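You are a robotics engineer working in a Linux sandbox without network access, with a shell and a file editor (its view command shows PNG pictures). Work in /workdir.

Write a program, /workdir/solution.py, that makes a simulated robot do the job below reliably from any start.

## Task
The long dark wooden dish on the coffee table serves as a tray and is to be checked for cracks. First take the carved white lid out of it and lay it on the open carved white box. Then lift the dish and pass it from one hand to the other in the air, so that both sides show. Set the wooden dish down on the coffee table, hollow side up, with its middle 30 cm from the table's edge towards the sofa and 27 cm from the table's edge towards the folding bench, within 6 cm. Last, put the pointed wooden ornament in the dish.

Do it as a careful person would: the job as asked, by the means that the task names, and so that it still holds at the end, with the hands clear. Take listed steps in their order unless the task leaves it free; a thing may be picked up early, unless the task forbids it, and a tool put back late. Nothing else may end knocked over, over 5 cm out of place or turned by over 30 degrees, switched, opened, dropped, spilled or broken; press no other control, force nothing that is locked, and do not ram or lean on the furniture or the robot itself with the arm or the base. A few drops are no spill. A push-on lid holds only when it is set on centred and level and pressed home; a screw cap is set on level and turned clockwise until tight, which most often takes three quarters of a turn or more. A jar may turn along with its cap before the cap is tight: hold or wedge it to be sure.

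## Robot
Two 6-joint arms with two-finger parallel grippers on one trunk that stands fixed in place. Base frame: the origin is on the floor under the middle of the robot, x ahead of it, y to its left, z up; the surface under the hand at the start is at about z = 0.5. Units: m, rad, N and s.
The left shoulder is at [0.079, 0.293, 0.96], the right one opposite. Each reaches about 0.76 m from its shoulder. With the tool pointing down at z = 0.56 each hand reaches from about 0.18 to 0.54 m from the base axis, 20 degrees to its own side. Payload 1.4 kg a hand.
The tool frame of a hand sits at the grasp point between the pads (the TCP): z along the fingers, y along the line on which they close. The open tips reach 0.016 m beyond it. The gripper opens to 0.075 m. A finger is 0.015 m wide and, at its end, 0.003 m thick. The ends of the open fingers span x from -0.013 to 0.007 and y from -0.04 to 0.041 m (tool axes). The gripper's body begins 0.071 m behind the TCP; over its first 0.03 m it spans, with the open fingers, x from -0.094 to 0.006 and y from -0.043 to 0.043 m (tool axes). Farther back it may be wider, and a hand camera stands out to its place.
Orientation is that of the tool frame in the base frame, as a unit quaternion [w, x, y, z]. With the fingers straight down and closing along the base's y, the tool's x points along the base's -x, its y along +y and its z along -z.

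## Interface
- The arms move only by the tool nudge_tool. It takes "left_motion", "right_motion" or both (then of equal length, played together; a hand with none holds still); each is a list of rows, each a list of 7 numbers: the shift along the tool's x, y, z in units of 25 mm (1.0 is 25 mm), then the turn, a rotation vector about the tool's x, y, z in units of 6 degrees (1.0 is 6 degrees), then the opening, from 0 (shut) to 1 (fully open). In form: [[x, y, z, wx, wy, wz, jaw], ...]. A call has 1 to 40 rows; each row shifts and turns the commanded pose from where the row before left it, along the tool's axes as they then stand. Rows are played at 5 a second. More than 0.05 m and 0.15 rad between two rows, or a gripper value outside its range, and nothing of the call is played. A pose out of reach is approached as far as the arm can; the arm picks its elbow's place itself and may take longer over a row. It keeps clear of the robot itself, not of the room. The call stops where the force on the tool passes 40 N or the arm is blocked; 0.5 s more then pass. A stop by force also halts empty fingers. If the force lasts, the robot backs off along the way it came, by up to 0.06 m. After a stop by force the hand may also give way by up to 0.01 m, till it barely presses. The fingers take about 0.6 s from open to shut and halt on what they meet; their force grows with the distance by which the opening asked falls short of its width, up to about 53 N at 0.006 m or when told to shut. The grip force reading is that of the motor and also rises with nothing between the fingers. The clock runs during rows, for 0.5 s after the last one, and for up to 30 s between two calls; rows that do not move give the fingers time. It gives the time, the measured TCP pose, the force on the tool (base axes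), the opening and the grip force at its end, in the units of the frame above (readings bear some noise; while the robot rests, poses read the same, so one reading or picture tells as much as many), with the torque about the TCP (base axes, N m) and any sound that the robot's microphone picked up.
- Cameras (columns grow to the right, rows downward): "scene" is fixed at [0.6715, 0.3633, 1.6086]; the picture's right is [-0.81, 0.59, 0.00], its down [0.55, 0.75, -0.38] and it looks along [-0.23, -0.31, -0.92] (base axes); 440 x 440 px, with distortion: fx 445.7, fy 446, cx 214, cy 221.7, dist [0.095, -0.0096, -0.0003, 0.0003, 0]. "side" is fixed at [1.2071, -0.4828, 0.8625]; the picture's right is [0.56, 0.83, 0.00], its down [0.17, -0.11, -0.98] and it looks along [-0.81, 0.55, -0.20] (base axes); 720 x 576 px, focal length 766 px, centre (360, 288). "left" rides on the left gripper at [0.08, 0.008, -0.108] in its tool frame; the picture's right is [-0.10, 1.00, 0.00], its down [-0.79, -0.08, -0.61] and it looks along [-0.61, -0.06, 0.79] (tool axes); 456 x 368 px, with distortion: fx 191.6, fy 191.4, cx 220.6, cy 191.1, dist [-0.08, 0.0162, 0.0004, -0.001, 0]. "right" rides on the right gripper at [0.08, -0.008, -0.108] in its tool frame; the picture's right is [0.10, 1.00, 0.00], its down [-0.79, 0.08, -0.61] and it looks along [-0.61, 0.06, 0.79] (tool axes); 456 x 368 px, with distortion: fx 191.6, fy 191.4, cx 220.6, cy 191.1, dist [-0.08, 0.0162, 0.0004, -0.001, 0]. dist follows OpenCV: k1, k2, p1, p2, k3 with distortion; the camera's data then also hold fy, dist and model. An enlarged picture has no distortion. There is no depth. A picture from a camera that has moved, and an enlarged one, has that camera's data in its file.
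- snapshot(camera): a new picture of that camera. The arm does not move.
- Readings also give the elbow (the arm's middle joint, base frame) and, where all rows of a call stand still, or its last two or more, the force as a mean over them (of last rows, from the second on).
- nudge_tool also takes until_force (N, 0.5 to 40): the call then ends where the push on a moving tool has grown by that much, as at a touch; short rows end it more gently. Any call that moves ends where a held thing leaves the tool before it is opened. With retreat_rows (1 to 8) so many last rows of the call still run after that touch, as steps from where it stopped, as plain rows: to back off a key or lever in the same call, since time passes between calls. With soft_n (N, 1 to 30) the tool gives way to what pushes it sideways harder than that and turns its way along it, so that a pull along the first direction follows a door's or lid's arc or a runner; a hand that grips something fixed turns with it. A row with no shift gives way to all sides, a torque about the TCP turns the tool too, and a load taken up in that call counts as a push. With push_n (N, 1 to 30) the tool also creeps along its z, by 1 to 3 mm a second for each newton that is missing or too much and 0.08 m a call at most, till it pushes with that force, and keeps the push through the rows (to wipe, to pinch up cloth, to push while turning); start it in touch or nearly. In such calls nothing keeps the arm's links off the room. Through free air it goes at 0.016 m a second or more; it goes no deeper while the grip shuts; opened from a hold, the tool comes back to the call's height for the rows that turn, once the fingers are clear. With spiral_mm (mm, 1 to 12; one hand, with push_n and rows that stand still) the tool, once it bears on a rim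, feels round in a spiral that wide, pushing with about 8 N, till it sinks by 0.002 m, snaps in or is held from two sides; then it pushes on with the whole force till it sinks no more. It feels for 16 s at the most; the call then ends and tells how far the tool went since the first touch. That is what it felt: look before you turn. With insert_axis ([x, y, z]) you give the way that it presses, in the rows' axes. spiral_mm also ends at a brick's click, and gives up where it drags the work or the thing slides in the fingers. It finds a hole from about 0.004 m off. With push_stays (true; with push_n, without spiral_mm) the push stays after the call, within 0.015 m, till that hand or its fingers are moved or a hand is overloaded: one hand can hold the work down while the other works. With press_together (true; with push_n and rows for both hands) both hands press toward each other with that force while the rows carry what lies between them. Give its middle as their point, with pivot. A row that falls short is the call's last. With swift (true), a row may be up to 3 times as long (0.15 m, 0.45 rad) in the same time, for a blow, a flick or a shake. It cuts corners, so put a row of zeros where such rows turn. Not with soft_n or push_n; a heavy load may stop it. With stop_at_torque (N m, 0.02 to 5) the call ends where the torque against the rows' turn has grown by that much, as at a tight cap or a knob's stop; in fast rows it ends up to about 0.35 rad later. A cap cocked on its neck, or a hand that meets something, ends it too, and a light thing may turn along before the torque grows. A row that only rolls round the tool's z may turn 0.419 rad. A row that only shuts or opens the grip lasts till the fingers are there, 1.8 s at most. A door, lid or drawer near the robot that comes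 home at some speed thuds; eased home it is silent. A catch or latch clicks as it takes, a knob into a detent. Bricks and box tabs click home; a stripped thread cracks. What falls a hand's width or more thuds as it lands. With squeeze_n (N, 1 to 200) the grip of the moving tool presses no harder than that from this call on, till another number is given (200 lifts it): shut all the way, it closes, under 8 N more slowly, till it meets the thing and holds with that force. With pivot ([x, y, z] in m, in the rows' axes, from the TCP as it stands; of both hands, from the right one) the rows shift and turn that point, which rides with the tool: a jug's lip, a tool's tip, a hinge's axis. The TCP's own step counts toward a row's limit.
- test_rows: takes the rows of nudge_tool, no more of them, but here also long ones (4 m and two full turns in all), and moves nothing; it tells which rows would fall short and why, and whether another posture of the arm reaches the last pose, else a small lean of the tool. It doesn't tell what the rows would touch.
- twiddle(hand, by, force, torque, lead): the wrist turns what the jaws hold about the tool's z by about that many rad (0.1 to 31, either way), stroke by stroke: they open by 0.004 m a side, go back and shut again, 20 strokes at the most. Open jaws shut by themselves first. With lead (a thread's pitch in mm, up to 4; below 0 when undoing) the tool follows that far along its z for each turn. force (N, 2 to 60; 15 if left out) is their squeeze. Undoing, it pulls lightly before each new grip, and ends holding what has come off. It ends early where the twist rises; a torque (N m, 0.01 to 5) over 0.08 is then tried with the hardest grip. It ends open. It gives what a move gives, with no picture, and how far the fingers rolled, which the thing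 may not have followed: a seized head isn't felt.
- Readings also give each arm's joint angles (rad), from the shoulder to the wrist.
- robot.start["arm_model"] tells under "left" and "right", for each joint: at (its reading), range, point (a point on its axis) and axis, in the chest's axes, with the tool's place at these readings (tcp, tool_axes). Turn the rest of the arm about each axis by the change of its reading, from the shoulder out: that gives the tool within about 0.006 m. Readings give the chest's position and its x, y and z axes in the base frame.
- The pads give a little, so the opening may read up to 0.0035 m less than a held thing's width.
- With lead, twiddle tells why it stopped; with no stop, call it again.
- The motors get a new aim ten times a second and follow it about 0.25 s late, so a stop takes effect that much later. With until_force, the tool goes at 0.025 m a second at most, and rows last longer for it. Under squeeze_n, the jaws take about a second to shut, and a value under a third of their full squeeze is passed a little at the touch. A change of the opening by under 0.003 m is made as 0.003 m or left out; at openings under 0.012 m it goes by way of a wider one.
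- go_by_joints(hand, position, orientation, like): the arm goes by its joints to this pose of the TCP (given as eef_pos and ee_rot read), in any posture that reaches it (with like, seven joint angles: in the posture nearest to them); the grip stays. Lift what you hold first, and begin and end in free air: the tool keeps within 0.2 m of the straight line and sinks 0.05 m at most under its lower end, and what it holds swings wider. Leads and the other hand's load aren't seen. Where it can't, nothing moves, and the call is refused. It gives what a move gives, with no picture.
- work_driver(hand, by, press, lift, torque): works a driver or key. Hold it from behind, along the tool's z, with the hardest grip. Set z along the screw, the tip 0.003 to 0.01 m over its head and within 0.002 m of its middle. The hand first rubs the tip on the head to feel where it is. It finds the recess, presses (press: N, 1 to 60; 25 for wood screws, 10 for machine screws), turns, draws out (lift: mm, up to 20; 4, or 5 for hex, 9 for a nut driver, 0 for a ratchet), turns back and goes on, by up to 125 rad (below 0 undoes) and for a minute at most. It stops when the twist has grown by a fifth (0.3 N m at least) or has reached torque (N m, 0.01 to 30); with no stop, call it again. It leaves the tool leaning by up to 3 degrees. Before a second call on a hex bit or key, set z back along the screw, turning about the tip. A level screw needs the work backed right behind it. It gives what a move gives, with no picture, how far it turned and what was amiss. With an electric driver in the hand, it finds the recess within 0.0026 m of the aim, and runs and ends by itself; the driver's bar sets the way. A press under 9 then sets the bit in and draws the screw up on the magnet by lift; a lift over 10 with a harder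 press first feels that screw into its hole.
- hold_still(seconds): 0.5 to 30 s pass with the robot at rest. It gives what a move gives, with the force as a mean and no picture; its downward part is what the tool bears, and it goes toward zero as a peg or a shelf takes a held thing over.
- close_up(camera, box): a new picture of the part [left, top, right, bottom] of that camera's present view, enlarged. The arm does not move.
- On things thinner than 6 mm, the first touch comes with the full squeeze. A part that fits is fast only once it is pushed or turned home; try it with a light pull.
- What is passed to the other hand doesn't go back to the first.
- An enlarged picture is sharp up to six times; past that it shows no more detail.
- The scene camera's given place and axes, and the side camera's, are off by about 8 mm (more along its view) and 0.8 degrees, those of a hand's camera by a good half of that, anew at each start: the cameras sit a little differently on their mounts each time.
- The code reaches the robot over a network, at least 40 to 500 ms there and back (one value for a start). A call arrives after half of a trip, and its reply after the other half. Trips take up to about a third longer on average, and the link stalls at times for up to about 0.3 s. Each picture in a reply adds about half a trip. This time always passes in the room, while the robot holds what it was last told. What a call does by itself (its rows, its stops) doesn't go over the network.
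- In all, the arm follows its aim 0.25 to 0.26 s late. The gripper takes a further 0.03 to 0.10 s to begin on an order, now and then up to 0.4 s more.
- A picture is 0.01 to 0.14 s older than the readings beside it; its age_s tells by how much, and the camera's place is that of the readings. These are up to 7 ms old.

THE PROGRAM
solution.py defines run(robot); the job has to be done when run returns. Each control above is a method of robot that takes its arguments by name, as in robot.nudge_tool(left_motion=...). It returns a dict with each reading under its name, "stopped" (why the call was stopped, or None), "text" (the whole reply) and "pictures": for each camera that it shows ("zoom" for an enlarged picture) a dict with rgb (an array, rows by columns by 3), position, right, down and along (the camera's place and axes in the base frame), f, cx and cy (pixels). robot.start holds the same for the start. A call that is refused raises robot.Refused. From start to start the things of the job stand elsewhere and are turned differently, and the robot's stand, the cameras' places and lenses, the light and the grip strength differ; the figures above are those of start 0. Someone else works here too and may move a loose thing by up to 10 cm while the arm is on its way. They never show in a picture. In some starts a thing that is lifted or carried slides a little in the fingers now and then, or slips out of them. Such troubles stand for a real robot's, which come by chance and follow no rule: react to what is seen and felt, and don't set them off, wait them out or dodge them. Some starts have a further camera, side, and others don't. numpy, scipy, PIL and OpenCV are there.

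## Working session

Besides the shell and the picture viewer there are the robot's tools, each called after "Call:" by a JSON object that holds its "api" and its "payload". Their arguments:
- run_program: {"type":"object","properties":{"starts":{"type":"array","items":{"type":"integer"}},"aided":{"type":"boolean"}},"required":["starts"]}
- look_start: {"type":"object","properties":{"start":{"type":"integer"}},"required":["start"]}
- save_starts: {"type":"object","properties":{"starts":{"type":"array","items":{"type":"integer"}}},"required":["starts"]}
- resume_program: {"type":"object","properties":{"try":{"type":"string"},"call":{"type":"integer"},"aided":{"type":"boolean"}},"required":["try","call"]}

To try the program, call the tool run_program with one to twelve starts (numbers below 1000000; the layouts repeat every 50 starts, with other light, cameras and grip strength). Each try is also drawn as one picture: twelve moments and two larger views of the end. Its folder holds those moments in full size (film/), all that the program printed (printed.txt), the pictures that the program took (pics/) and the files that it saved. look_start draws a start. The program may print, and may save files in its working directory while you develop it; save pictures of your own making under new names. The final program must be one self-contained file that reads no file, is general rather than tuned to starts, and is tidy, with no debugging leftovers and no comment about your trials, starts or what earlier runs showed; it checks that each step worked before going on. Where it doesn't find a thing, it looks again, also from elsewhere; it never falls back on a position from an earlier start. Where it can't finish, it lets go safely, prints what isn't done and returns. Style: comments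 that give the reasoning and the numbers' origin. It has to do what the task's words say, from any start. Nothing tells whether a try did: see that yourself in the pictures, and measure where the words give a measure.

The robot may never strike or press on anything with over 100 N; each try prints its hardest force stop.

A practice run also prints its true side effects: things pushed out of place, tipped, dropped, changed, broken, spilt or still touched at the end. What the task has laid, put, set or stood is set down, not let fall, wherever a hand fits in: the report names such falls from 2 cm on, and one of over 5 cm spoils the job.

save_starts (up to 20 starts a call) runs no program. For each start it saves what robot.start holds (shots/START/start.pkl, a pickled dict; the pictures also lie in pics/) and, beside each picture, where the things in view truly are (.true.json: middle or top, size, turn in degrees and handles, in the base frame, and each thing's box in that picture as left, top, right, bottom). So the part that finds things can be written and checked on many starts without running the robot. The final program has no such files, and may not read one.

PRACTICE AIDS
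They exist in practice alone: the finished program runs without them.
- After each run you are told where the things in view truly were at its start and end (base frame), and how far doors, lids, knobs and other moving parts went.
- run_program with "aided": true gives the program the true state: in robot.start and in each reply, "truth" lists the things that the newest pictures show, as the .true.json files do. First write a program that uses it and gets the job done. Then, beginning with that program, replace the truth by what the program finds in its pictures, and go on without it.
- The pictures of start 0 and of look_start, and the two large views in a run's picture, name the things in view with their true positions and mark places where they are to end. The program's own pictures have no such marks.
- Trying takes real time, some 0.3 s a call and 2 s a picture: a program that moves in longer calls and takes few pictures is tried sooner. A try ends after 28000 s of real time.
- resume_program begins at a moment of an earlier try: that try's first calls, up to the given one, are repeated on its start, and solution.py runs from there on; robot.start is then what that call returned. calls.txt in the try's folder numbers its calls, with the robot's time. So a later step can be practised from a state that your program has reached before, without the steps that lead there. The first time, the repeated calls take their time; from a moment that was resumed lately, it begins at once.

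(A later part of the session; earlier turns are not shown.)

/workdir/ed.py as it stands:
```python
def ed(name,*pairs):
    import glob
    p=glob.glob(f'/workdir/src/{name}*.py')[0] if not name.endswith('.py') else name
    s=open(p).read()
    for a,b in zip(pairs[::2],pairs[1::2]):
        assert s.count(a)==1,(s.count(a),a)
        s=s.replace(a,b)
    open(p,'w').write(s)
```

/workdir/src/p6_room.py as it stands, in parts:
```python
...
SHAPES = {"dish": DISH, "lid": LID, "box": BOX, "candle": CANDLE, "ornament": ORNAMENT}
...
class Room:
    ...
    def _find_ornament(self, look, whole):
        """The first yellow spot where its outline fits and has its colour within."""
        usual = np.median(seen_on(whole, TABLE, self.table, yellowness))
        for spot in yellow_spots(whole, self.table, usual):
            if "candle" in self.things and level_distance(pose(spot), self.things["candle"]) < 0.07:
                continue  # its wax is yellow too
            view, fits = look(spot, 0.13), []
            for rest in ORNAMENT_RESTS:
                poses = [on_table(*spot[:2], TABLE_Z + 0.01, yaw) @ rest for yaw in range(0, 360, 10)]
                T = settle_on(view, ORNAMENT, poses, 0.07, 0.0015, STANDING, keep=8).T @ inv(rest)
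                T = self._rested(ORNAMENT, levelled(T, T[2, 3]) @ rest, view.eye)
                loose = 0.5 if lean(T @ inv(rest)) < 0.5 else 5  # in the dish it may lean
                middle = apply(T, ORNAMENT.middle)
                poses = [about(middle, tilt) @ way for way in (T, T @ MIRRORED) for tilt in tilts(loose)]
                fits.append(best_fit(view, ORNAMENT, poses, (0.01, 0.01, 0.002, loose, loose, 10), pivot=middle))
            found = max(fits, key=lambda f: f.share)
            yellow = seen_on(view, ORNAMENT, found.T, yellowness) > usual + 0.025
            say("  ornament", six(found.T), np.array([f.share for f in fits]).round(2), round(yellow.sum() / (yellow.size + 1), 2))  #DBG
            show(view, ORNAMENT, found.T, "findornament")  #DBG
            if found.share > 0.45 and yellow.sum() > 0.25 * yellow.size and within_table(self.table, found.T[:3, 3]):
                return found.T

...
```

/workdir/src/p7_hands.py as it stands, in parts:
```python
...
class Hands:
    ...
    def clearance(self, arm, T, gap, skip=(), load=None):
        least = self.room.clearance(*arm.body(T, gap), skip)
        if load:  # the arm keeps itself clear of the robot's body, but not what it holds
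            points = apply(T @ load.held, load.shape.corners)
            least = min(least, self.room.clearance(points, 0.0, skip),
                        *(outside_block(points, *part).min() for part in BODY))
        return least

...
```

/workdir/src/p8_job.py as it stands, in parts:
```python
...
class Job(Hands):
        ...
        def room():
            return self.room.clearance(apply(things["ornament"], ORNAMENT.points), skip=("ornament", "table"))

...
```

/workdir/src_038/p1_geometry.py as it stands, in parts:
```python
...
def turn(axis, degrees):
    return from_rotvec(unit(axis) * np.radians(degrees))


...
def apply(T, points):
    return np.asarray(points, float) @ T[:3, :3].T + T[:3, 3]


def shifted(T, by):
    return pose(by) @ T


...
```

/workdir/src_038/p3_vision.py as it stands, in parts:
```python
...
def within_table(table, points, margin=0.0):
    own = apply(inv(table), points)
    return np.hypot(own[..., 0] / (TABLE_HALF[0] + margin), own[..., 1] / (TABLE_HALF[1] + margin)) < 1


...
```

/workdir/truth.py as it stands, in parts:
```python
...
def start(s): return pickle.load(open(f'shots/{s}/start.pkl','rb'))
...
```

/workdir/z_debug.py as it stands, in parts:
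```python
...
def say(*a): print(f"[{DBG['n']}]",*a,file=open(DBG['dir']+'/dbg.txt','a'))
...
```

```bash
cd /workdir && cat src/p8*.py | tail -n +231
```

```text
        self.register(arm, "dish", 0.045, 5)
        arm.move(backed(grasp, 0.055))
        self.register(arm, "dish", 0.025, 3)
        arm.move(backed(grasp, 0.045), GENTLE)
        arm.move(grasp, GENTLE)
        self.take(arm, "dish", grip, DISH_GAPS)
        # The pads give, so the dish droops by about 5 degrees once they bear its weight.
        pad, dish = apply(arm.pose, PAD), arm.pose @ arm.load.held
        arm.load.held = inv(arm.pose) @ about(pad, turn(np.cross(Z, dish[:3, 3] - pad), 5)) @ dish

    def lift_dish(self, arm):
        arm.move(arm.load.tool_for(raised(arm.load.home, 0.07)), 2 * GENTLE)
        self.check_load(arm)

    def land_dish(self, arm, place):
        self.carry_to(arm, raised(place, 0.045))
        self.lower(arm, 0.09, 0.008)
        side_view(self, place[:3, 3], 0.3)  #DBG
        self.release(arm, DISH_LOOSE)
        self.back_off(arm)

    def show_underside(self, arm, place):
        """Turn the dish about its length till it hangs from the hand with its underside
        leaning upward. Hanging, it cannot swivel out of the grip."""
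        grip, plans = inv(arm.load.held), []
        sense = np.sign(grip[1, 3])
        for x, y, z, yaw, angle in product((-0.05, 0), (-0.15, -0.05, 0.05), (0.2, 0.24, 0.28),
                                           range(-40, 41, 20), (110, 95, 75)):
            level = on_table(*(place[:3, 3] + (x, y, z)), heading(place) + yaw)
            tools = [level @ about(grip[:3, 3], turn(X, sense * a)) @ grip for a in np.linspace(0, angle, 5)]
            room = min(self.clearance(arm, T, arm.gap, load=arm.load) for T in tools)
            score = min(0.7, self.comfort(arm, tools, arm.gap), room / 0.07)
            plans.append((score * (angle / 110) ** 3 * (1 - z - abs(yaw) / 500), tools[0], tools[-1]))
        level, turned = best_of(plans, "no room to turn the dish")
        say("show", six(level @ arm.load.held), round(apart(level, turned)[1]))  #DBG
        self.travel(arm, level)
        arm.move(turned, BRISK)
        self.shown = True
        side_view(self, turned[:3, 3], 0.35)  #DBG
        arm.move(level, BRISK)
        self.check_load(arm)

    def pass_dish(self):
        """The right hand lifts it by an end and the left takes it over by a side."""
        giver, taker = self.right, self.left
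        first, meeting, second, place = self.plan_pass(giver, taker)
        say("dish plan", six(first), "meet", six(meeting)[[0, 1, 2, 5]], "second", six(second)[:2], "place", six(place)[:2], round(heading(place)), round(lean(place)))  #DBG
        self.take_dish(giver, first, DISH_OPEN)
        self.lift_dish(giver)
        self.carry_to(giver, meeting)
        self.room.things["dish"] = giver.pose @ giver.load.held
        self.take_dish(taker, second, DISH_OPEN)
        taker.load.home, taker.load.gap = place, DISH_LOOSE
        side_view(self, meeting[:3, 3], 0.35)  #DBG
        self.release(giver)
        self.passed = True
        self.back_off(giver)
        self.park(giver)
        del self.room.things["dish"]
        self.check_load(taker)
        self.show_underside(taker, place)
        self.land_dish(taker, place)

    def move_dish(self):
        """Put the dish right. It stays with the left hand, to which it was passed."""
        arm = self.left
        sides = [(merit / 2, half @ grip) for merit, grip in side_grips() for half in (np.eye(4), HALF_TURN)]
        grips = [*self.dish_picks(arm, end_grips(), DISH_OPEN), *self.dish_picks(arm, sides, DISH_LOOSE)]
        landings = self.dish_landings(arm, [(0.3 + merit, grip) for merit, grip in grips])
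        grip, place = self.choose(landings, "the left hand cannot reach the dish")
        self.take_dish(arm, grip, DISH_OPEN if abs(grip[0, 3]) > 0.15 else DISH_LOOSE)
        self.lift_dish(arm)
        self.land_dish(arm, place)

    # ---- the ornament

    def ornament_in_dish(self):
        own = apply(inv(self.room.things["dish"]) @ self.room.things["ornament"], ORNAMENT.corners)
        return over_dish(own[own[:, 2] < own[:, 2].min() + 0.06], 0.005).all()

    def ornament_rest(self):
        return max(ORNAMENT_RESTS, key=lambda rest: rest[2, :3] @ self.room.things["ornament"][2, :3])

    def ornament_plans(self):
        """It goes to the middle of the dish with its width across. So it stands firmly on both
        slopes, and if it ever fell it would stay in the dish. One that has toppled is stood up
        again if the grip allows, and else laid lengthwise."""
        now = self.ornament_rest()
        rests = [(1.0, UPRIGHT)] if now is UPRIGHT else [(1.0, UPRIGHT), (0.5, now)]
        for arm, (merit, grip, gaps) in product(self.arms, ornament_grips(now is UPRIGHT)):
            tool = self.room.things["ornament"] @ grip
            pick = self.comfort(arm, [tool, backed(tool, 0.07), raised(tool, 0.08)], skip=("ornament",))
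            for (liking, rest), yaw, askew in product(rests, (90, -90), (0, -12, 12)) if pick > 0 else ():
                place = self.room.things["dish"] @ on_table(0, 0, dish_surface(0.015, 0.035), yaw + askew) @ rest
                tool = place @ grip
                put = self.comfort(arm, [tool, backed(tool, 0.07), backed(raised(tool, 0.03), 0.08)], skip=("ornament",))
                yield merit * liking * min(pick, put) * (1 - abs(askew) / 60), arm, grip, gaps, place

    def ornament_prospect(self):
        return max((plan[0] for plan in self.ornament_plans()), default=0)

    def ornament_drags(self):
        """Merit, spot on top and way for drawing the lying ornament by one end to where it can
        be taken. The other end, 90 mm away, trails behind like a cart."""
        def room():
            return self.room.clearance(apply(things["ornament"], ORNAMENT.points), skip=("ornament", "table"))

        things, ends, drags = self.room.things, [(0.005, 0, 0.02), (0.005, 0, 0.11)], []
        start, least = things["ornament"], min(room(), 0.008)
        for order, aside in product((ends, ends[::-1]), range(-100, 101, 25)):
            drawn, trailing = apply(start, order) * (1, 1, 0)
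            spot = drawn + Z * apply(start, ORNAMENT.corners)[:, 2].max()
            things["ornament"], step, prospects = start, 0.02 * turn(Z, aside) @ unit(drawn - trailing), [0]
            for count in range(1, 9):
                drawn, trailing = apply(things["ornament"], order)
                swing = from_rotvec(Z * np.cross(drawn - trailing, step) / 0.09 ** 2)
                things["ornament"] = shifted(about(drawn, swing) @ things["ornament"], step)
                if room() < least:
                    break
                prospects.append(self.ornament_prospect())
                drags.append((min(prospects[-2:]), spot, count * step))  # it may fall a step short
        things["ornament"] = start
        return [drag for drag in drags if drag[0] > 0]

    def drag_ornament(self):
        """The pads grip better than the polished table, so the fingertips can draw it along."""
        gap, plans = 2 * EMPTY, []
        for (merit, spot, way), arm, tilt, roll in product(self.ornament_drags(), self.arms, (0, 20, 40, 55), (0, -90, 90)):
            outward = unit((spot - arm.linkage.base) * (1, 1, 0))
            R = turn(np.cross(outward, Z), tilt) @ axes_from(-Z, np.cross(Z, outward)) @ turn(Z, roll)
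            tool = pose(spot - R @ FINGERTIP, R)
            score = self.comfort(arm, [tool, backed(tool, 0.1), shifted(tool, way)], gap, ("ornament",))
            plans.append((merit * score * (1 - tilt / 100), arm, tool, way))
        arm, tool, way = self.choose(plans, "the ornament lies out of reach")
        say("drag", arm.name, six(tool), way)  #DBG
        arm.grip(JAW)
        self.travel(arm, backed(tool, 0.1))
        self.register(arm, "ornament", 0.045, 6)
        arm.grip(gap)
        arm.move(raised(tool, 0.02), 2 * GENTLE)
        self.lower(arm, 0.06, 0.006)
        side_view(self, tool[:3, 3], 0.15)  #DBG
        arm.relieve(-0.025 * Z)  # presses with about 8 N
        say("press", six(arm.pose), arm.reading("wrist_force"))  #DBG
        arm.move(shifted(tool, way + Z * (arm.pose - tool)[2, 3]), GENTLE)
        say("drawn", six(arm.pose), arm.reading("wrist_force"))  #DBG
        side_view(self, tool[:3, 3], 0.15)  #DBG
        arm.relieve(0.025 * Z)
        arm.move(raised(arm.pose, 0.04), GENTLE)

    def put_ornament(self):
        if self.ornament_rest() is not UPRIGHT and self.ornament_prospect() < 0.03:
            return self.drag_ornament()
        arm, grip, gaps, place = self.choose(self.ornament_plans(), "no hand reaches both ornament and dish")
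        say("ornament plan", arm.name, "tilt", round(180 - lean(grip)), gaps)  #DBG
        grasp = self.room.things["ornament"] @ grip
        arm.grip(JAW)
        self.travel(arm, backed(grasp, 0.11))
        if self.register(arm, "ornament", 0.045, 6, MIRRORED):  # from above, both ways look alike
            grip, place = MIRRORED @ grip, place @ HALF_TURN
        arm.move(backed(grasp, 0.06))
        self.register(arm, "ornament", 0.02, 3)
        arm.settle(backed(grasp, 0.05))
        arm.move(grasp, GENTLE)
        self.take(arm, "ornament", grip, gaps)
        arm.move(raised(grasp, 0.04), 2 * GENTLE)
        self.check_load(arm)
        self.travel(arm, backed(arm.load.tool_for(raised(place, 0.03)), 0.08))  # from here the dish shows
        self.register(arm, "dish", 0.025, 3)
        self.check_load(arm)
        # The camera may hang over the dish's rising end. Then the ornament lands leaning away
        # from it and rights itself; it would take 14 degrees to topple it.
        for angle in (0, 2, 4, 6):
            tool = about(place[:3, 3], turn(arm.pose[:3, 1], angle)) @ arm.load.tool_for(place)
            if self.clearance(arm, tool, JAW) > 0.01:
                break
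        say("lean", angle)  #DBG
        arm.move(raised(tool, 0.03))
        arm.settle(raised(tool, 0.02))
        self.lower(arm, 0.045, 0.005)
        side_view(self, place[:3, 3], 0.2)  #DBG
        self.release(arm)
        side_view(self, place[:3, 3], 0.2)  #DBG
        self.back_off(arm)

    # ---- the whole

    def open_steps(self):
        """What the last look at the table shows to be left, in order."""
        steps = [(self.lid_on_box(), self.lay_lid, "the lid is not on the box"),
                 (self.passed, self.pass_dish, "the dish has not been passed from hand to hand"),
                 (self.dish_in_place(), self.move_dish, "the dish is not at its place"),
                 (self.ornament_in_dish(), self.put_ornament, "the ornament is not in the dish")]
        return [(step, lack) for done, step, lack in steps if not done]

    def work(self):
        """Look, do the first open step, look again. That checks each step, and it makes good
        whatever slipped or was moved. Three steps do the job if nothing goes amiss."""
        lacking = ["nothing could be done"]
        for rounds_left in reversed(range(16)):
            try:
                if self.failures:
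                    self.free_hands()
                self.survey()
                steps = self.open_steps()
                lacking = [lack for _, lack in steps]
                if not steps or not rounds_left:
                    break
                say("STEP", steps[0][0].__name__)  #DBG
                steps[0][0]()
                self.failures = 0
            except Setback as setback:
                say("SETBACK", setback)  #DBG
                print("Setback:", setback)
                self.failures += 1
        self.let_go()
        return lacking + ["the dish has not been turned to show its underside"] * (not self.shown)


def run(robot):
    lacking = Job(robot).work()
    print("Not done: " + "; ".join(lacking) if lacking else "Done.")
```

```bash
cd /workdir && nproc && time python t25.py 'runs/03[478]_*' 2>&1 | tail -40
```

```text
2
034_start100 [692. 170. 500.] 157 lean 1  [0.8  0.32 0.34 0.51 0.5 ] | [497. 392. 528.] 154 lean 3  [0.83 0.47 0.36 0.47 0.47]
034_start101 [633. 173. 500.] -12 lean 0  [0.76 0.21 0.26 0.42 0.29] | [449. 361. 527.] -52 lean 2  [0.7  0.26 0.31 0.36 0.36]
034_start104 [421. 227. 497.] -63 lean 2  [0.74 0.61 0.41 0.39 0.41] | [448. 362. 526.] 111 lean 3  [0.78 0.49 0.55 0.32 0.4 ]
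034_start106 [557. 108. 500.] 76 lean 0  [0.65 0.29 0.26 0.28 0.33] | [429. 297. 527.] 138 lean 6  [0.82 0.38 0.36 0.34 0.42]
034_start108 [592. 284. 499.] 46 lean 1  [0.61 0.31 0.31 0.54 0.48] | [456. 384. 528.] 133 lean 1  [0.74 0.47 0.49 0.58 0.52]
034_start114 [649. 240. 500.] -50 lean 1  [0.71 0.27 0.26 0.36 0.29] | [520. 357. 528.] -34 lean 4  [0.76 0.4  0.39 0.35 0.46]
034_start120 [439. 268. 500.] -78 lean 1  [0.83 0.32 0.32 0.49 0.47] | [423. 394. 528.] 109 lean 1  [0.8  0.42 0.32 0.55 0.52]
034_start125 [679.  93. 500.] 83 lean 1  [0.8  0.27 0.26 0.48 0.46] | [478. 294. 528.] 123 lean 3  [0.8  0.38 0.34 0.5  0.5 ]
034_start129 [637. 193. 499.] 44 lean 1  [0.69 0.31 0.29 0.44 0.42] | [447. 361. 528.] 141 lean 5  [0.74 0.36 0.45 0.41 0.41]
034_start133 [682. 112. 500.] -113 lean 1  [0.77 0.28 0.29 0.47 0.45] | [504. 320. 529.] 136 lean 7  [0.6  0.39 0.38 0.42 0.39]
034_start136 [605.  51. 500.] 64 lean 0  [0.76 0.29 0.29 0.36 0.33] | [452. 221. 528.] 128 lean 5  [0.79 0.45 0.45 0.46 0.45]
034_start72 [610. 146. 499.] 48 lean 1  [0.76 0.35 0.34 0.41 0.41] | [455. 334. 528.] 138 lean 4  [0.79 0.4  0.38 0.45 0.34]
037_start110 [544. 159. 499.] -180 lean 1  [0.72 0.41 0.36 0.33 0.36] | [431. 288. 528.] 110 lean 3  [0.87 0.45 0.47 0.52 0.53]
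037_start113 [499. 237. 498.] -80 lean 1  [0.74 0.23 0.25 0.43 0.38] | [441. 341. 528.] -49 lean 2  [0.68 0.38 0.32 0.4  0.4 ]
037_start117 [527. 183. 500.] -55 lean 1  [0.83 0.34 0.38 0.4  0.37] | [436. 322. 527.] -52 lean 3  [0.79 0.51 0.42 0.45 0.45]
037_start121 [584. 232. 499.] -59 lean 1  [0.68 0.23 0.24 0.4  0.35] | [426. 360. 528.] -42 lean 5  [0.82 0.44 0.44 0.47 0.48]
037_start153 [558. 158. 499.] -92 lean 1  [0.78 0.26 0.25 0.54 0.49] | [430. 258. 528.] -54 lean 2  [0.89 0.38 0.36 0.46 0.48]
037_start156 [568. 133. 499.] 82 lean 1  [0.68 0.28 0.26 0.38 0.33] | [444. 314. 529.] -41 lean 7  [0.84 0.37 0.34 0.44 0.55]
037_start158 [615. 262. 499.] 38 lean 1  [0.53 0.26 0.22 0.28 0.29] | [487. 352. 527.] -45 lean 2  [0.79 0.34 0.34 0.39 0.39]
037_start170 [445. 266. 500.] 102 lean 0  [0.81 0.29 0.28 0.43 0.4 ] | [427. 386. 528.] 111 lean 1  [0.8  0.38 0.36 0.43 0.49]
037_start175 [693.  65. 499.] 82 lean 1  [0.63 0.25 0.31 0.34 0.29] | [508. 265. 528.] 136 lean 4  [0.8  0.28 0.32 0.34 0.38]
037_start179 [614. 203. 500.] 43 lean 1  [0.59 0.35 0.29 0.41 0.32] | [425. 380. 528.] -42 lean 5  [0.77 0.43 0.45 0.41 0.37]
037_start183 [664. 129. 499.] 71 lean 1  [0.83 0.3  0.28 0.46 0.44] | [480. 338. 528.] 132 lean 2  [0.76 0.38 0.34 0.31 0.41]
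037_start186 [601.  47. 499.] 65 lean 0  [0.72 0.26 0.25 0.32 0.27] | [444. 219. 528.] 128 lean 0  [0.85 0.36 0.37 0.48 0.49]
038_start201 [655. 120. 499.] -8 lean 1  [0.69 0.28 0.34 0.33 0.43] | [477. 312. 526.] -29 lean 3  [0.71 0.35 0.27 0.48 0.32]
038_start202 [554. 197. 499.] -172 lean 1  [0.88 0.33 0.29 0.36 0.46] | [422. 385. 528.] 141 lean 2  [0.92 0.5  0.48 0.49 0.62]
038_start204 [444. 242. 499.] -62 lean 1  [0.73 0.29 0.23 0.37 0.36] | [467. 385. 528.] 108 lean 4  [0.8  0.33 0.36 0.45 0.45]
038_start205 [520. 134. 499.] -23 lean 0  [0.75 0.36 0.36 0.35 0.4 ] | [425. 335. 527.] -49 lean 2  [0.77 0.39 0.33 0.46 0.48]
038_start207 [606.  89. 499.] 35 lean 0  [0.77 0.29 0.36 0.43 0.38] | [421. 308. 528.] 157 lean 3  [0.74 0.42 0.36 0.4  0.39]
038_start209 [497. 176. 499.] 20 lean 1  [0.72 0.29 0.26 0.4  0.36] | [441. 334. 529.] -50 lean 7  [0.82 0.36 0.33 0.44 0.44]
038_start211 [616.  29. 498.] -3 lean 1  [0.73 0.34 0.31 0.37 0.34] | [460. 274. 528.] 53 lean 5  [0.75 0.39 0.41 0.32 0.27]
038_start212 [611.  87. 500.] 144 lean 1  [0.8  0.25 0.31 0.36 0.35] | [459. 259. 528.] 135 lean 2  [0.9  0.35 0.33 0.54 0.54]
038_start214 [628. 211. 500.] -50 lean 0  [0.79 0.27 0.24 0.43 0.4 ] | [482. 320. 528.] -40 lean 2  [0.92 0.37 0.36 0.49 0.48]
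038_start215 [464. 199. 499.] 42 lean 1  [0.68 0.34 0.34 0.41 0.38] | [408. 307. 528.] -51 lean 3  [0.83 0.51 0.45 0.53 0.51]
038_start216 [545. 144. 500.] 90 lean 1  [0.87 0.31 0.31 0.69 0.61] | [452. 312. 528.] 128 lean 3  [0.87 0.31 0.42 0.38 0.47]
038_start229 [628. 203. 500.] 41 lean 0  [0.83 0.25 0.26 0.43 0.41] | [413. 392. 528.] -40 lean 11  [0.78 0.32 0.3  0.31 0.34]
real	2m24.887s
user	4m20.449s
sys	0m0.661s
```

```bash
cd /workdir && cat z_debug.py && cat xlib.py && cat build.py lg.sh
```

```text
import pickle, traceback, os
np.set_printoptions(precision=4,suppress=True,linewidth=170)
DBG={'n':0,'truth':{},'dir':'.','t':0}
def say(*a): print(f"[{DBG['n']}]",*a,file=open(DBG['dir']+'/dbg.txt','a'))
def six(T): return np.r_[T[:3,3]*1000,np.degrees(to_rotvec(T[:3,:3]))].round(1)
VIEWS=[]
def show(v,shape,T,tag,guess=None):
    VIEWS.append((DBG['n'],tag,v.rgb.astype(np.uint8),v.camera,v.K,v.valid,T,guess))
    im=np.clip(v.rgb*(110/max(v.rgb.mean(),30))*(0.6+0.4*v.valid[...,None]),0,255).astype(np.uint8)
    for p in outline(v,shape,T)[1]: cv2.circle(im,tuple(int(a) for a in np.round(p*8)),7,(0,255,0),-1,shift=3)
    cv2.putText(im,f"{DBG['n']} {tag}",(4,16),0,0.55,(255,255,0),1)
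    cv2.imwrite(f"{DBG['dir']}/d{DBG['n']:03d}_{tag}.jpg",im[...,::-1])
def say_room(room,missing):
    say('room',*[f"{n} {(T[:3,3]*1000).round()} {heading(T):.0f}{' lean %.0f'%lean(T) if lean(T)>1.5 else ''} |" for n,T in room.things.items()],'MISSING' if missing else '',*missing)
def name_of(shape): return {id(s):n for n,s in SHAPES.items()}.get(id(shape),'table')
SIDE=globals().get("SIDE",False)
def side_view(job,p,half):
    if SIDE:
        v=job.link.picture('side'if 'side' in job.link.robot.start['pictures'] else 'scene'); show(v.aimed(p,half,half/300),DISH,pose((0,0,-9)),'side')
        for n in ('wooden dish','wooden ornament'):
            if n in DBG['truth']: t=DBG['truth'][n]; say('   TRUTH',n,t['centre'],t['yaw'],'tilt',t['tilt'])
class Recorder:
    def __init__(s,robot): s.r=robot; s.start=robot.start; s.Refused=robot.Refused; s.log=[robot.start]
    def __getattr__(s,name):
        def call(**k):
            DBG['n']+=1
            r=getattr(s.r,name)(**k); s.log.append((name,k,r))
            for t in r.get('truth',[]): DBG['truth'][t['name']]=t
            if r.get('stopped'): say('STOPPED',r['stopped'])
            if 'sound' in r.get('text','').lower() or 'hear' in r.get('text','').lower(): say('TEXT',[l for l in r['text'].splitlines() if 'sound' in l.lower() or 'hear' in l.lower()])
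            return r
        return call
_run=run
def run(robot):
    rec=Recorder(robot)
    try:
        if 'RESUME' in globals():
            rec.start=pickle.load(open('/workdir/runs/'+RESUME[0]+'/rec.pkl','rb'))[0]; rec.log=[rec.start]
            job=Job(rec); job.link.readings=rec.hold_still(seconds=.5); job.passed=job.shown=RESUME[1]
            for arm in job.arms: arm.aim=arm.read; arm.opening=min(1,arm.gap/JAW+0.002)
            import re
            m=re.search(r'room.*box \[([^]]*)\] (-?\d+)',open('/workdir/runs/'+RESUME[0]+'/dbg.txt').read())
            job.room.things['box']=on_table(*(np.array(m.group(1).split(),float)/1000),float(m.group(2)))
            if RESUME[1] or globals().get('LIDON'): job.room.things['lid']=raised(job.room.things['box'],.027)
            print(RESUME[2](job) if len(RESUME)>2 else job.work())
        else: _run(rec)
    except Exception: say(traceback.format_exc())
    say('end time',[l[2]['time'] for l in rec.log[1:] if 'time' in l[2]][-1:])
    pickle.dump(VIEWS,open(DBG['dir']+'/views.pkl','wb'))
    if DBG['dir']=='.': pickle.dump(rec.log,open('rec.pkl','wb'))
def only(job,n):
    full=job.open_steps
    job.open_steps=lambda: [s for s in full() if s[0].__name__ in n]
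    for a in job.arms: a.grip(JAW)
    return job.work()
def topple(job,which=0):
    for a in job.arms: a.grip(JAW)
    job.survey(); O=job.room.things['ornament']; arm=job.left; arm.grip(0)
    def free(s): return job.room.clearance(apply(O@pose((0,s*.07,0))@ORNAMENT_RESTS[1]@pose((0,0,0)),ORNAMENT.corners),skip=('ornament','table'))
    s=sorted((1,-1),key=free)[::-1][which]; say('topple',s,free(1),free(-1))
    p=apply(O,(0.005,0,0.105)); d=s*O[:3,1]
    R=max((turn(Z,y)@turn(Y,-t)@DOWN for t in range(0,70,10) for y in range(-40,41,20)),key=lambda R:min(arm.ease(pose(p+k*d,R)) for k in (-.06,.06))-lean(pose(R=R@DOWN))/400)
    job.travel(arm,pose(p-.06*d,R)); arm.move(pose(p+.05*d,R),GENTLE*2); arm.move(raised(arm.pose,.06)); arm.grip(JAW)
    return job.work()
def drop(job,h=0.04,stop=True):
    for a in job.arms: a.grip(JAW)
    job.survey(); real=job.travel
    def travel(arm,goal):
        if arm.load:
            arm.move(raised(arm.pose,h)); arm.load=None; arm.grip(arm.gap+0.004); arm.grip(0); raise Setback('dropped')
        real(arm,goal)
    job.travel=travel
    try: job.put_ornament()
    except Setback as e: say(e)
    job.travel=real; job.free_hands(); job.left.grip(JAW); job.survey()
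    say('best plan',max([p[0] for p in job.ornament_plans()],default=-1))
    return lean(job.room.things['ornament']) if stop else job.work()
def go(job,rounds=5):
    for a in job.arms: a.grip(JAW)
    real=job.survey; n=[0]
    def survey():
        n[0]+=1
        if n[0]>rounds: raise KeyError('enough')
        real()
    job.survey=survey
    return job.work()
import glob,sys
s=''.join(open(f).read() for f in sorted(glob.glob('src/p*.py')))
if len(sys.argv)>1:
    for f in sys.argv[2:]: s+='\n\n'+open(f).read()
    s+=open('z_debug.py').read()
else: s=''.join(l for l in s.splitlines(True) if not l.rstrip().endswith('#DBG'))
compile(s,'solution.py','exec'); open('solution.py','w').write(s)
# lg.sh RUN [from-pattern] : compact log
for d in runs/$1*; do echo "== $d"; sed -n "/${2:-table}/,\$p" $d/dbg.txt | grep -v -E "^  |Traceback|^$|^\[[0-9]*\]   (candle|dish|box|lid|ornament) |plan score|travel" | sed -E 's/ +/ /g; s/\[ /[/g' | cut -c1-170; done
```

```bash
cd /workdir && python - <<'E'
from ed import ed
ed('p6','''            found = max(fits, key=lambda f: f.share)
''','''            # It stands unless something has toppled it, so lying has to fit clearly better.
            found = max(fits, key=lambda f: f.share + 0.05 * (f is fits[0]))
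''')
E
cat > x2.py <<'E'
# imitates "a thing is moved after the survey": the belief is shifted to a free place up to 10 cm off
_open=Job.open_steps
def open_steps(self):
    steps=_open(self)
    if not hasattr(self,'rng'):
        self.rng=np.random.default_rng(int(abs(self.link.robot.start['left_eef_pos'][0])*1e4)); self.done=set()
    if steps and steps[0][0].__name__ not in self.done:
        n=steps[0][0].__name__; self.done.add(n); th=self.room.things
        names={'lay_lid':[['lid','dish'],['box'],['lid','dish']][self.rng.integers(3)],'pass_dish':['dish'],'move_dish':[],'put_ornament':[['ornament'],['ornament'],['dish']][self.rng.integers(3)]}[n]
        for _ in range(200 if names else 0):
            d=self.rng.uniform(.02,.1)*turn(Z,self.rng.uniform(0,360))@X
            pts=np.vstack([apply(shifted(th[k],d),SHAPES[k].corners) for k in names])
            if self.room.clearance(pts,skip=(*names,'table'))>.01 and all(within_table(self.room.table,th[k][:3,3]+d,-.04) for k in names):
                for k in names: th[k]=shifted(th[k],d)
                say('MOVED',names,(d*1000).round()); break
    return steps
Job.open_steps=open_steps
E
python build.py dev x2.py
```

```text
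(no output)
```

Call:
{"api": "run_program", "payload": {"starts": [250,251,253,256,258,260,262,265]}}

```text
start 250: the program ran to its end; ended at 402 s after 221 calls; force stops 0; side effects: none; picture: runs/048_start250/film.png
truly, at the start (base frame, m): carved lid middle [0.545, -0.125, 0.535], turned -90.0 degrees; carved box middle [0.445, 0.101, 0.541], turned -79.0 degrees; wooden dish middle [0.545, -0.125, 0.546], turned -120.0 degrees; coffee table top [0.47, 0.38, 0.5], turned -90.0 degrees; wooden ornament middle [0.682, 0.157, 0.571], turned 158.0 degrees; glass lid middle [0.414, -0.03, 0.628], turned -90.0 degrees; glass coaster middle [0.447, 0.101, 0.526], turned -80.0 degrees; glass coaster middle [0.447, 0.102, 0.521], turned -81.0 degrees; coaster stand middle [0.447, 0.102, 0.523], turned -81.0 degrees; jar candle middle [0.414, -0.03, 0.562], turned 148.0 degrees
truly, at the end (base frame, m): carved lid middle [0.444, 0.097, 0.556], turned -78.0 degrees; carved box middle [0.445, 0.098, 0.541], turned -78.0 degrees; wooden dish middle [0.487, 0.385, 0.546], turned -30.0 degrees; coffee table top [0.47, 0.38, 0.5], turned -90.0 degrees; wooden ornament middle [0.516, 0.39, 0.601], turned -121.0 degrees
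Setback: the box is not seen where it was
Setback: the ornament is not seen where it was
Done.

start 251: the program ran to its end; ended at 295 s after 148 calls; force stops 0; side effects: none; picture: runs/048_start251/film.png
truly, at the start (base frame, m): carved lid middle [0.495, -0.175, 0.535], turned -90.0 degrees; carved box middle [0.395, 0.051, 0.541], turned -79.0 degrees; wooden dish middle [0.495, -0.175, 0.546], turned -120.0 degrees; coffee table top [0.42, 0.33, 0.5], turned -90.0 degrees; wooden ornament middle [0.637, 0.141, 0.571], turned -11.0 degrees; glass lid middle [0.364, -0.08, 0.628], turned -90.0 degrees; glass coaster middle [0.397, 0.051, 0.526], turned -80.0 degrees; glass coaster middle [0.397, 0.052, 0.521], turned -81.0 degrees; glass coaster middle [0.397, 0.051, 0.516], turned -80.0 degrees; glass coaster middle [0.397, 0.052, 0.511], turned -82.0 degrees; coaster stand middle [0.397, 0.052, 0.523], turned -81.0 degrees; jar candle middle [0.364, -0.08, 0.562], turned 148.0 degrees
truly, at the end (base frame, m): carved lid middle [0.394, 0.051, 0.557], turned -79.0 degrees; carved box middle [0.395, 0.051, 0.541], turned -79.0 degrees; wooden dish middle [0.432, 0.326, 0.546], turned -143.0 degrees; coffee table top [0.42, 0.33, 0.5], turned -90.0 degrees; wooden ornament middle [0.438, 0.326, 0.6], turned -51.0 degrees
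Setback: the lid is not seen where it was
Setback: the dish is not seen where it was
Done.

start 253: the program ran to its end; ended at 306 s after 171 calls; force stops 0; side effects: none; picture: runs/048_start253/film.png
truly, at the start (base frame, m): carved lid middle [0.495, -0.225, 0.535], turned -90.0 degrees; carved box middle [0.395, 0.001, 0.541], turned -79.0 degrees; wooden dish middle [0.495, -0.225, 0.546], turned -120.0 degrees; coffee table top [0.42, 0.28, 0.5], turned -90.0 degrees; wooden ornament middle [0.577, 0.167, 0.571], turned -93.0 degrees; glass lid middle [0.364, -0.13, 0.628], turned -90.0 degrees; glass coaster middle [0.397, 0.001, 0.526], turned -80.0 degrees; glass coaster middle [0.397, 0.002, 0.521], turned -81.0 degrees; glass coaster middle [0.397, 0.001, 0.516], turned -80.0 degrees; glass coaster middle [0.397, 0.002, 0.511], turned -82.0 degrees; coaster stand middle [0.397, 0.002, 0.523], turned -81.0 degrees; jar candle middle [0.364, -0.13, 0.562], turned 148.0 degrees
truly, at the end (base frame, m): carved lid middle [0.394, 0.0, 0.556], turned -79.0 degrees; carved box middle [0.395, 0.001, 0.541], turned -79.0 degrees; wooden dish middle [0.449, 0.273, 0.546], turned -142.0 degrees; coffee table top [0.42, 0.28, 0.5], turned -90.0 degrees; wooden ornament middle [0.452, 0.27, 0.6], turned -56.0 degrees
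Setback: the lid is not seen where it was
Setback: the right hand missed the dish
Setback: the ornament is not seen where it was
Done.

start 256: the program ran to its end; ended at 356 s after 218 calls; force stops 0; side effects: none; picture: runs/048_start256/film.png
truly, at the start (base frame, m): carved lid middle [0.495, -0.175, 0.535], turned -90.0 degrees; carved box middle [0.395, 0.051, 0.541], turned -79.0 degrees; wooden dish middle [0.495, -0.175, 0.546], turned -120.0 degrees; coffee table top [0.42, 0.33, 0.5], turned -90.0 degrees; wooden ornament middle [0.569, 0.128, 0.571], turned 79.0 degrees; glass lid middle [0.364, -0.08, 0.628], turned -90.0 degrees; jar candle middle [0.364, -0.08, 0.562], turned 148.0 degrees; glass coaster middle [0.397, 0.051, 0.526], turned -80.0 degrees; glass coaster middle [0.397, 0.052, 0.521], turned -81.0 degrees; glass coaster middle [0.397, 0.051, 0.516], turned -80.0 degrees; glass coaster middle [0.397, 0.052, 0.511], turned -82.0 degrees; coaster stand middle [0.397, 0.052, 0.523], turned -81.0 degrees
truly, at the end (base frame, m): carved lid middle [0.395, 0.05, 0.556], turned -79.0 degrees; carved box middle [0.395, 0.051, 0.541], turned -79.0 degrees; wooden dish middle [0.44, 0.324, 0.546], turned -132.0 degrees; coffee table top [0.42, 0.33, 0.5], turned -90.0 degrees; wooden ornament middle [0.439, 0.323, 0.6], turned 139.0 degrees
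Setback: the box is not seen where it was
Setback: the dish is not seen where it was
Done.

start 258: the program ran to its end; ended at 322 s after 192 calls; force stops 0; side effects: none; picture: runs/048_start258/film.png
truly, at the start (base frame, m): carved lid middle [0.545, -0.125, 0.535], turned -90.0 degrees; carved box middle [0.445, 0.101, 0.541], turned -79.0 degrees; wooden dish middle [0.545, -0.125, 0.546], turned -120.0 degrees; coffee table top [0.47, 0.38, 0.5], turned -90.0 degrees; wooden ornament middle [0.615, 0.276, 0.571], turned 36.0 degrees; glass lid middle [0.414, -0.03, 0.628], turned -90.0 degrees; jar candle middle [0.414, -0.03, 0.562], turned 148.0 degrees; glass coaster middle [0.447, 0.101, 0.526], turned -80.0 degrees; glass coaster middle [0.447, 0.102, 0.521], turned -81.0 degrees; glass coaster middle [0.447, 0.101, 0.516], turned -80.0 degrees; glass coaster middle [0.447, 0.102, 0.511], turned -82.0 degrees; coaster stand middle [0.447, 0.102, 0.523], turned -81.0 degrees
truly, at the end (base frame, m): carved lid middle [0.445, 0.101, 0.556], turned -79.0 degrees; carved box middle [0.445, 0.101, 0.541], turned -79.0 degrees; wooden dish middle [0.487, 0.358, 0.546], turned -131.0 degrees; coffee table top [0.47, 0.38, 0.5], turned -90.0 degrees; wooden ornament middle [0.49, 0.359, 0.6], turned -44.0 degrees
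Setback: the box is not seen where it was
Setback: the ornament is not seen where it was
Done.

start 260: the program ran to its end; ended at 288 s after 160 calls; force stops 0; side effects: none; picture: runs/048_start260/film.png
truly, at the start (base frame, m): carved lid middle [0.495, -0.225, 0.535], turned -90.0 degrees; carved box middle [0.395, 0.001, 0.541], turned -79.0 degrees; wooden dish middle [0.495, -0.225, 0.546], turned -120.0 degrees; coffee table top [0.42, 0.28, 0.5], turned -90.0 degrees; wooden ornament middle [0.544, 0.147, 0.571], turned -179.0 degrees; glass lid middle [0.364, -0.13, 0.628], turned -90.0 degrees; glass coaster middle [0.397, 0.001, 0.526], turned -80.0 degrees; glass coaster middle [0.397, 0.002, 0.521], turned -81.0 degrees; glass coaster middle [0.397, 0.001, 0.516], turned -80.0 degrees; glass coaster middle [0.397, 0.002, 0.511], turned -82.0 degrees; coaster stand middle [0.397, 0.002, 0.523], turned -81.0 degrees
truly, at the end (base frame, m): carved lid middle [0.394, 0.003, 0.558], turned -79.0 degrees; carved box middle [0.395, 0.0, 0.541], turned -79.0 degrees; wooden dish middle [0.433, 0.275, 0.546], turned -157.0 degrees; coffee table top [0.42, 0.28, 0.5], turned -90.0 degrees; wooden ornament middle [0.435, 0.278, 0.6], turned 115.0 degrees
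Setback: the lid is not seen where it was
Setback: the dish is not seen where it was
Setback: the ornament is not seen where it was
Done.

start 262: the program ran to its end; ended at 339 s after 210 calls; force stops 0; side effects: none; picture: runs/048_start262/film.png
truly, at the start (base frame, m): carved lid middle [0.495, -0.225, 0.535], turned -90.0 degrees; carved box middle [0.395, 0.001, 0.541], turned -79.0 degrees; wooden dish middle [0.495, -0.225, 0.546], turned -120.0 degrees; coffee table top [0.42, 0.28, 0.5], turned -90.0 degrees; wooden ornament middle [0.594, 0.103, 0.571], turned 146.0 degrees; glass lid middle [0.364, -0.13, 0.628], turned -90.0 degrees; glass coaster middle [0.397, 0.001, 0.526], turned -80.0 degrees; glass coaster middle [0.397, 0.002, 0.521], turned -81.0 degrees; glass coaster middle [0.397, 0.001, 0.516], turned -80.0 degrees; glass coaster middle [0.397, 0.002, 0.511], turned -82.0 degrees; coaster stand middle [0.397, 0.002, 0.523], turned -81.0 degrees; jar candle middle [0.364, -0.13, 0.562], turned 148.0 degrees
truly, at the end (base frame, m): carved lid middle [0.392, -0.003, 0.559], turned -79.0 degrees; carved box middle [0.395, 0.001, 0.541], turned -79.0 degrees; wooden dish middle [0.426, 0.276, 0.546], turned -133.0 degrees; coffee table top [0.42, 0.28, 0.5], turned -90.0 degrees; wooden ornament middle [0.426, 0.278, 0.6], turned 137.0 degrees
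Setback: the lid is not seen where it was
Setback: the right arm was stopped: stopped in row 7 (right hand): the held thing left the tool; the commanded pose is now the measured one
Setback: the dish is not seen where it was
Setback: the dish is not seen where it was
Done.

start 265: the program ran to its end; ended at 260 s after 153 calls; force stops 0; side effects: none; picture: runs/048_start265/film.png
truly, at the start (base frame, m): carved lid middle [0.495, -0.175, 0.535], turned -90.0 degrees; carved box middle [0.395, 0.051, 0.541], turned -79.0 degrees; wooden dish middle [0.495, -0.175, 0.546], turned -120.0 degrees; coffee table top [0.42, 0.33, 0.5], turned -90.0 degrees; wooden ornament middle [0.49, 0.214, 0.571], turned 43.0 degrees; glass lid middle [0.364, -0.08, 0.628], turned -90.0 degrees; glass coaster middle [0.397, 0.051, 0.526], turned -80.0 degrees; glass coaster middle [0.397, 0.052, 0.521], turned -81.0 degrees; glass coaster middle [0.397, 0.051, 0.516], turned -80.0 degrees; glass coaster middle [0.397, 0.052, 0.511], turned -82.0 degrees; coaster stand middle [0.397, 0.052, 0.523], turned -81.0 degrees; jar candle middle [0.364, -0.08, 0.562], turned 148.0 degrees
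truly, at the end (base frame, m): carved lid middle [0.393, 0.051, 0.557], turned -79.0 degrees; carved box middle [0.395, 0.051, 0.541], turned -79.0 degrees; wooden dish middle [0.427, 0.317, 0.546], turned -143.0 degrees; coffee table top [0.42, 0.33, 0.5], turned -90.0 degrees; wooden ornament middle [0.431, 0.317, 0.6], turned -51.0 degrees
Setback: the lid is not seen where it was
Setback: the dish is not seen where it was
Setback: the ornament is not seen where it was
Done.
```

```bash
cd /workdir && grep -h -E "MOVED|SETBACK" runs/048_*/dbg.txt | cut -c1-100 | tr '\n' ';' ; echo; sed -n '/STEP pass_dish/,/SETBACK/p' runs/048_start253/dbg.txt | head -24 | cut -c1-170; grep -B14 -A6 "held thing left" runs/048_start262/dbg.txt | cut -c1-170 | head -30
```

```text
[10] MOVED ['box'] [21. 19.  0.];[28] SETBACK the box is not seen where it was;[93] MOVED ['dish'] [-21.  11.   0.];[150] MOVED ['dish'] [45. 49.  0.];[201] SETBACK the ornament is not seen where it was;[10] MOVED ['lid', 'dish'] [ 29. -39.   0.];[13] SETBACK the lid is not seen where it was;[52] MOVED ['dish'] [-17. -76.   0.];[55] SETBACK the dish is not seen where it was;[116] MOVED ['ornament'] [-24. -17.   0.];[10] MOVED ['lid', 'dish'] [65. -9.  0.];[13] SETBACK the lid is not seen where it was;[54] MOVED ['dish'] [ 2. 64.  0.];[63] SETBACK the right hand missed the dish;[129] MOVED ['ornament'] [-69. -35.   0.];[132] SETBACK the ornament is not seen where it was;[10] MOVED ['lid', 'dish'] [-12.  34.   0.];[24] SETBACK the box is not seen where it was;[89] MOVED ['dish'] [-32. -11.   0.];[142] MOVED ['ornament'] [ 22. -28.   0.];[160] SETBACK the dish is not seen where it was;[10] MOVED ['box'] [45. 16.  0.];[25] SETBACK the box is not seen where it was;[84] MOVED ['dish'] [-15.  24.   0.];[149] MOVED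 ['ornament'] [41. -4.  0.];[153] SETBACK the ornament is not seen where it was;[10] MOVED ['lid', 'dish'] [53. 40.  0.];[13] SETBACK the lid is not seen where it was;[48] MOVED ['dish'] [90. 23.  0.];[53] SETBACK the dish is not seen where it was;[118] MOVED ['ornament'] [ -8. -59.   0.];[121] SETBACK the ornament is not seen where it was;[10] MOVED ['lid', 'dish'] [62.  2.  0.];[13] SETBACK the lid is not seen where it was;[35] SETBACK the right arm was stopped: stopped in row 7 (right hand): the held thing left the tool;;[76] MOVED ['dish'] [ 51. -27.   0.];[79] SETBACK the dish is not seen where it was;[139] MOVED ['dish'] [-74.  11.   0.];[152] SETBACK the dish is not seen where it was;[10] MOVED ['lid', 'dish'] [-26. -61.   0.];[13] SETBACK the lid is not seen where it was;[48] MOVED ['dish'] [-36.  15.   0.];[51] SETBACK the dish is not seen where it was;[112] MOVED ['ornament'] [ 70. -42.   0.];[115] SETBACK the ornament is not seen where it was;
[54] STEP pass_dish
[54] plan score 0.91
[54] plan score 0.54
[54] dish plan [-190.2    5.    67.2   85.9   85.9   56.8] meet [ 580. -120.  730.   40.] second [-5.  46.1] place [457.4 276.8] 40 8
[55] plan score 0.07
[55] right travel False 0 0
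[57] right sees dish [-0.1 -2.3 -4.3] [ 31.8 -47.    1.8] 0.58
[57]    offset [-2.7 26.7  4.3] skew [1.1 4.8 0.2]
[59] right sees dish [ 5.8 -3.4 -3.9] [-1.2 -9.1 24.9] 0.34
[59]    offset [16.8 36.2  6.2] skew [ 7.7  8.5 -1.6]
[62] gap 0.0 26.0
[63] SETBACK the right hand missed the dish
[70] STEP pass_dish
[70] plan score 0.91
[70] plan score 0.53
[70] dish plan [-190.2    5.    67.2   85.9   85.9   56.8] meet [ 580. -120.  730.   40.] second [-5.  46.1] place [457.4 276.8] 40 8
[71] plan score 0.07
[71] right travel False 0 0
[73] right sees dish [ 2.3 -0.1 -1.5] [ 15.9 -10.7   8.1] 0.66
[73]    offset [-2.5  4.8 -0.1] skew [ 1.9  0.8 -1.8]
[75] right sees dish [-0.1  0.2 -0.4] [-6.4 -0.4  1.8] 0.56
[75]    offset [ 4.8  4.1 -2.7] skew [ 1.7  1.1 -2. ]
[78] gap 0.0097 52.3
[80] right holds [-2.2 -0.5 -1.4 -2.  -1.2  3.2] 0.71 0.0097
[25] right sees lid [-2.  -0.   2.4] [ 9.1 17.  -5.4] 0.89
[25]    offset [ -9.9 -20.    4.8] skew [-1.4  0.   2.8]
[25] plan score 0.88
[25] lid tilt 12 lean 0
[27] right sees lid [-0.5 -0.2  0. ] [-0.7  1.8 -0.7] 0.88
[27]    offset [ -9.  -22.2   5.4] skew [-1.9  0.2  2.9]
[28]    settle [-2.   2.7  0.2]
[29]    settle [-0.5  1.9  1.2]
[30]    settle [-1.3  1.1  0.2]
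[31] at lid [-3.7  0.5 -0.8 -0.3 -0.3  0.3] [ 0.0035  0.0006 -0.0015]
[32] gap 0.0673 58.8
[34] right holds [ 3.6  0.2  0.7 -0.4  1.3 -0.7] 0.89 0.0673
[34] plan score 0.05
[34] right travel True 0.13 0.08
[35] STOPPED stopped in row 7 (right hand): the held thing left the tool; the commanded pose is now the measured one
[35] SETBACK the right arm was stopped: stopped in row 7 (right hand): the held thing left the tool; the commanded pose is now the measured one
[37] plan score 0.09
[37] right travel False 0 0
[40]   dish [ 488.5 -241.6  505.3   -0.6    1.1   59.6] 0.72
[41]   lid [ 486.7 -245.7  530.4    0.3   -0.4   12.6] 0.50
[41]   lid again [ 487.8 -243.7  533.3    9.5   -7.7   12.4] 0.93
[42]   box [387.8 -13.5 533.6  -0.2   0.7  11.1] 0.94
```

```bash
cd /workdir && cat > t50.py <<'E'
import re,glob,sys,numpy as np,collections
S=collections.defaultdict(list)
for f in sum((glob.glob(a+'/dbg.txt') for a in sys.argv[1:]),[]):
    for l in open(f):
        m=re.match(r'\[\d+\]\s+(candle|dish|box|lid again|lid|table) \[[^]]*\] ([\d.]+)$',l.strip())
        if m: S[m.group(1)].append((float(m.group(2)),f[5:-8]))
        m=re.match(r'\[\d+\] (left|right) sees (\w+) .*\] ([\d.]+)$',l.strip())
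        if m: S[m.group(1)+' sees '+m.group(2)].append((float(m.group(3)),f[5:-8]))
        m=re.match(r'\[\d+\] (left|right) fingers .*\] ([\d.]+)$',l.strip())
        if m: S['fingers'].append((float(m.group(2)),f[5:-8]))
for k,v in S.items():
    v.sort(); print(k,len(v),np.percentile([a for a,_ in v],[5,50]).round(2),v[:4])
E
python t50.py 'runs/03[478]_*'; grep -l MISSING runs/03[2478]_*/dbg.txt runs/048_*/dbg.txt; cat replay.py
```

```text
fingers 72 [0.57 0.8 ] [(0.49, '037_start186'), (0.51, '038_start216'), (0.53, '034_start108'), (0.56, '038_start212')]
table 36 [0.59 0.71] [(0.46, '034_start72'), (0.59, '037_start153'), (0.59, '037_start186'), (0.6, '037_start156')]
candle 160 [0.7  0.83] [(0.57, '038_start212'), (0.57, '038_start212'), (0.62, '038_start212'), (0.67, '034_start106')]
dish 160 [0.75 0.88] [(0.73, '037_start156'), (0.74, '037_start156'), (0.74, '037_start156'), (0.74, '038_start207')]
lid 160 [0.77 0.83] [(0.62, '034_start108'), (0.62, '037_start158'), (0.74, '034_start136'), (0.74, '034_start136')]
lid again 160 [0.79 0.84] [(0.77, '034_start104'), (0.78, '034_start104'), (0.78, '034_start104'), (0.78, '034_start125')]
box 47 [0.89 0.92] [(0.87, '037_start186'), (0.88, '038_start229'), (0.89, '034_start125'), (0.89, '038_start212')]
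right sees lid 98 [0.87 0.92] [(0.27, '034_start108'), (0.85, '034_start101'), (0.85, '034_start129'), (0.85, '038_start201')]
right sees box 36 [0.75 0.8 ] [(0.74, '034_start101'), (0.75, '037_start117'), (0.75, '037_start183'), (0.75, '038_start201')]
right sees dish 72 [0.47 0.64] [(0.4, '038_start201'), (0.42, '038_start211'), (0.47, '037_start110'), (0.47, '037_start153')]
left sees dish 111 [0.57 0.72] [(0.35, '037_start170'), (0.49, '034_start108'), (0.53, '038_start205'), (0.54, '037_start110')]
left sees ornament 120 [0.54 0.82] [(0.5, '037_start153'), (0.51, '034_start106'), (0.51, '034_start108'), (0.52, '034_start125')]
left sees lid 2 [0.87 0.88] [(0.87, '034_start129'), (0.9, '034_start129')]
left sees box 1 [0.91 0.91] [(0.91, '034_start129')]
runs/048_start250/dbg.txt
import sys,pickle,os,glob,shutil
d=glob.glob('runs/'+sys.argv[1]+'*')[0]; log=pickle.load(open(d+'/rec.pkl','rb'))
class End(BaseException): pass
class R:
    start=log[0]; i=0
    class Refused(Exception): pass
    def __getattr__(s,name):
        def call(**k):
            R.i+=1
            if R.i>=len(log) or log[R.i][0]!=name: raise RuntimeError(f'replay ends at {R.i}')
            return log[R.i][2]
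        return call
G={}; exec(open('solution.py').read(),G); shutil.rmtree('rp',ignore_errors=True); os.mkdir('rp'); G['DBG']['dir']='rp'; G['run'](R())
```

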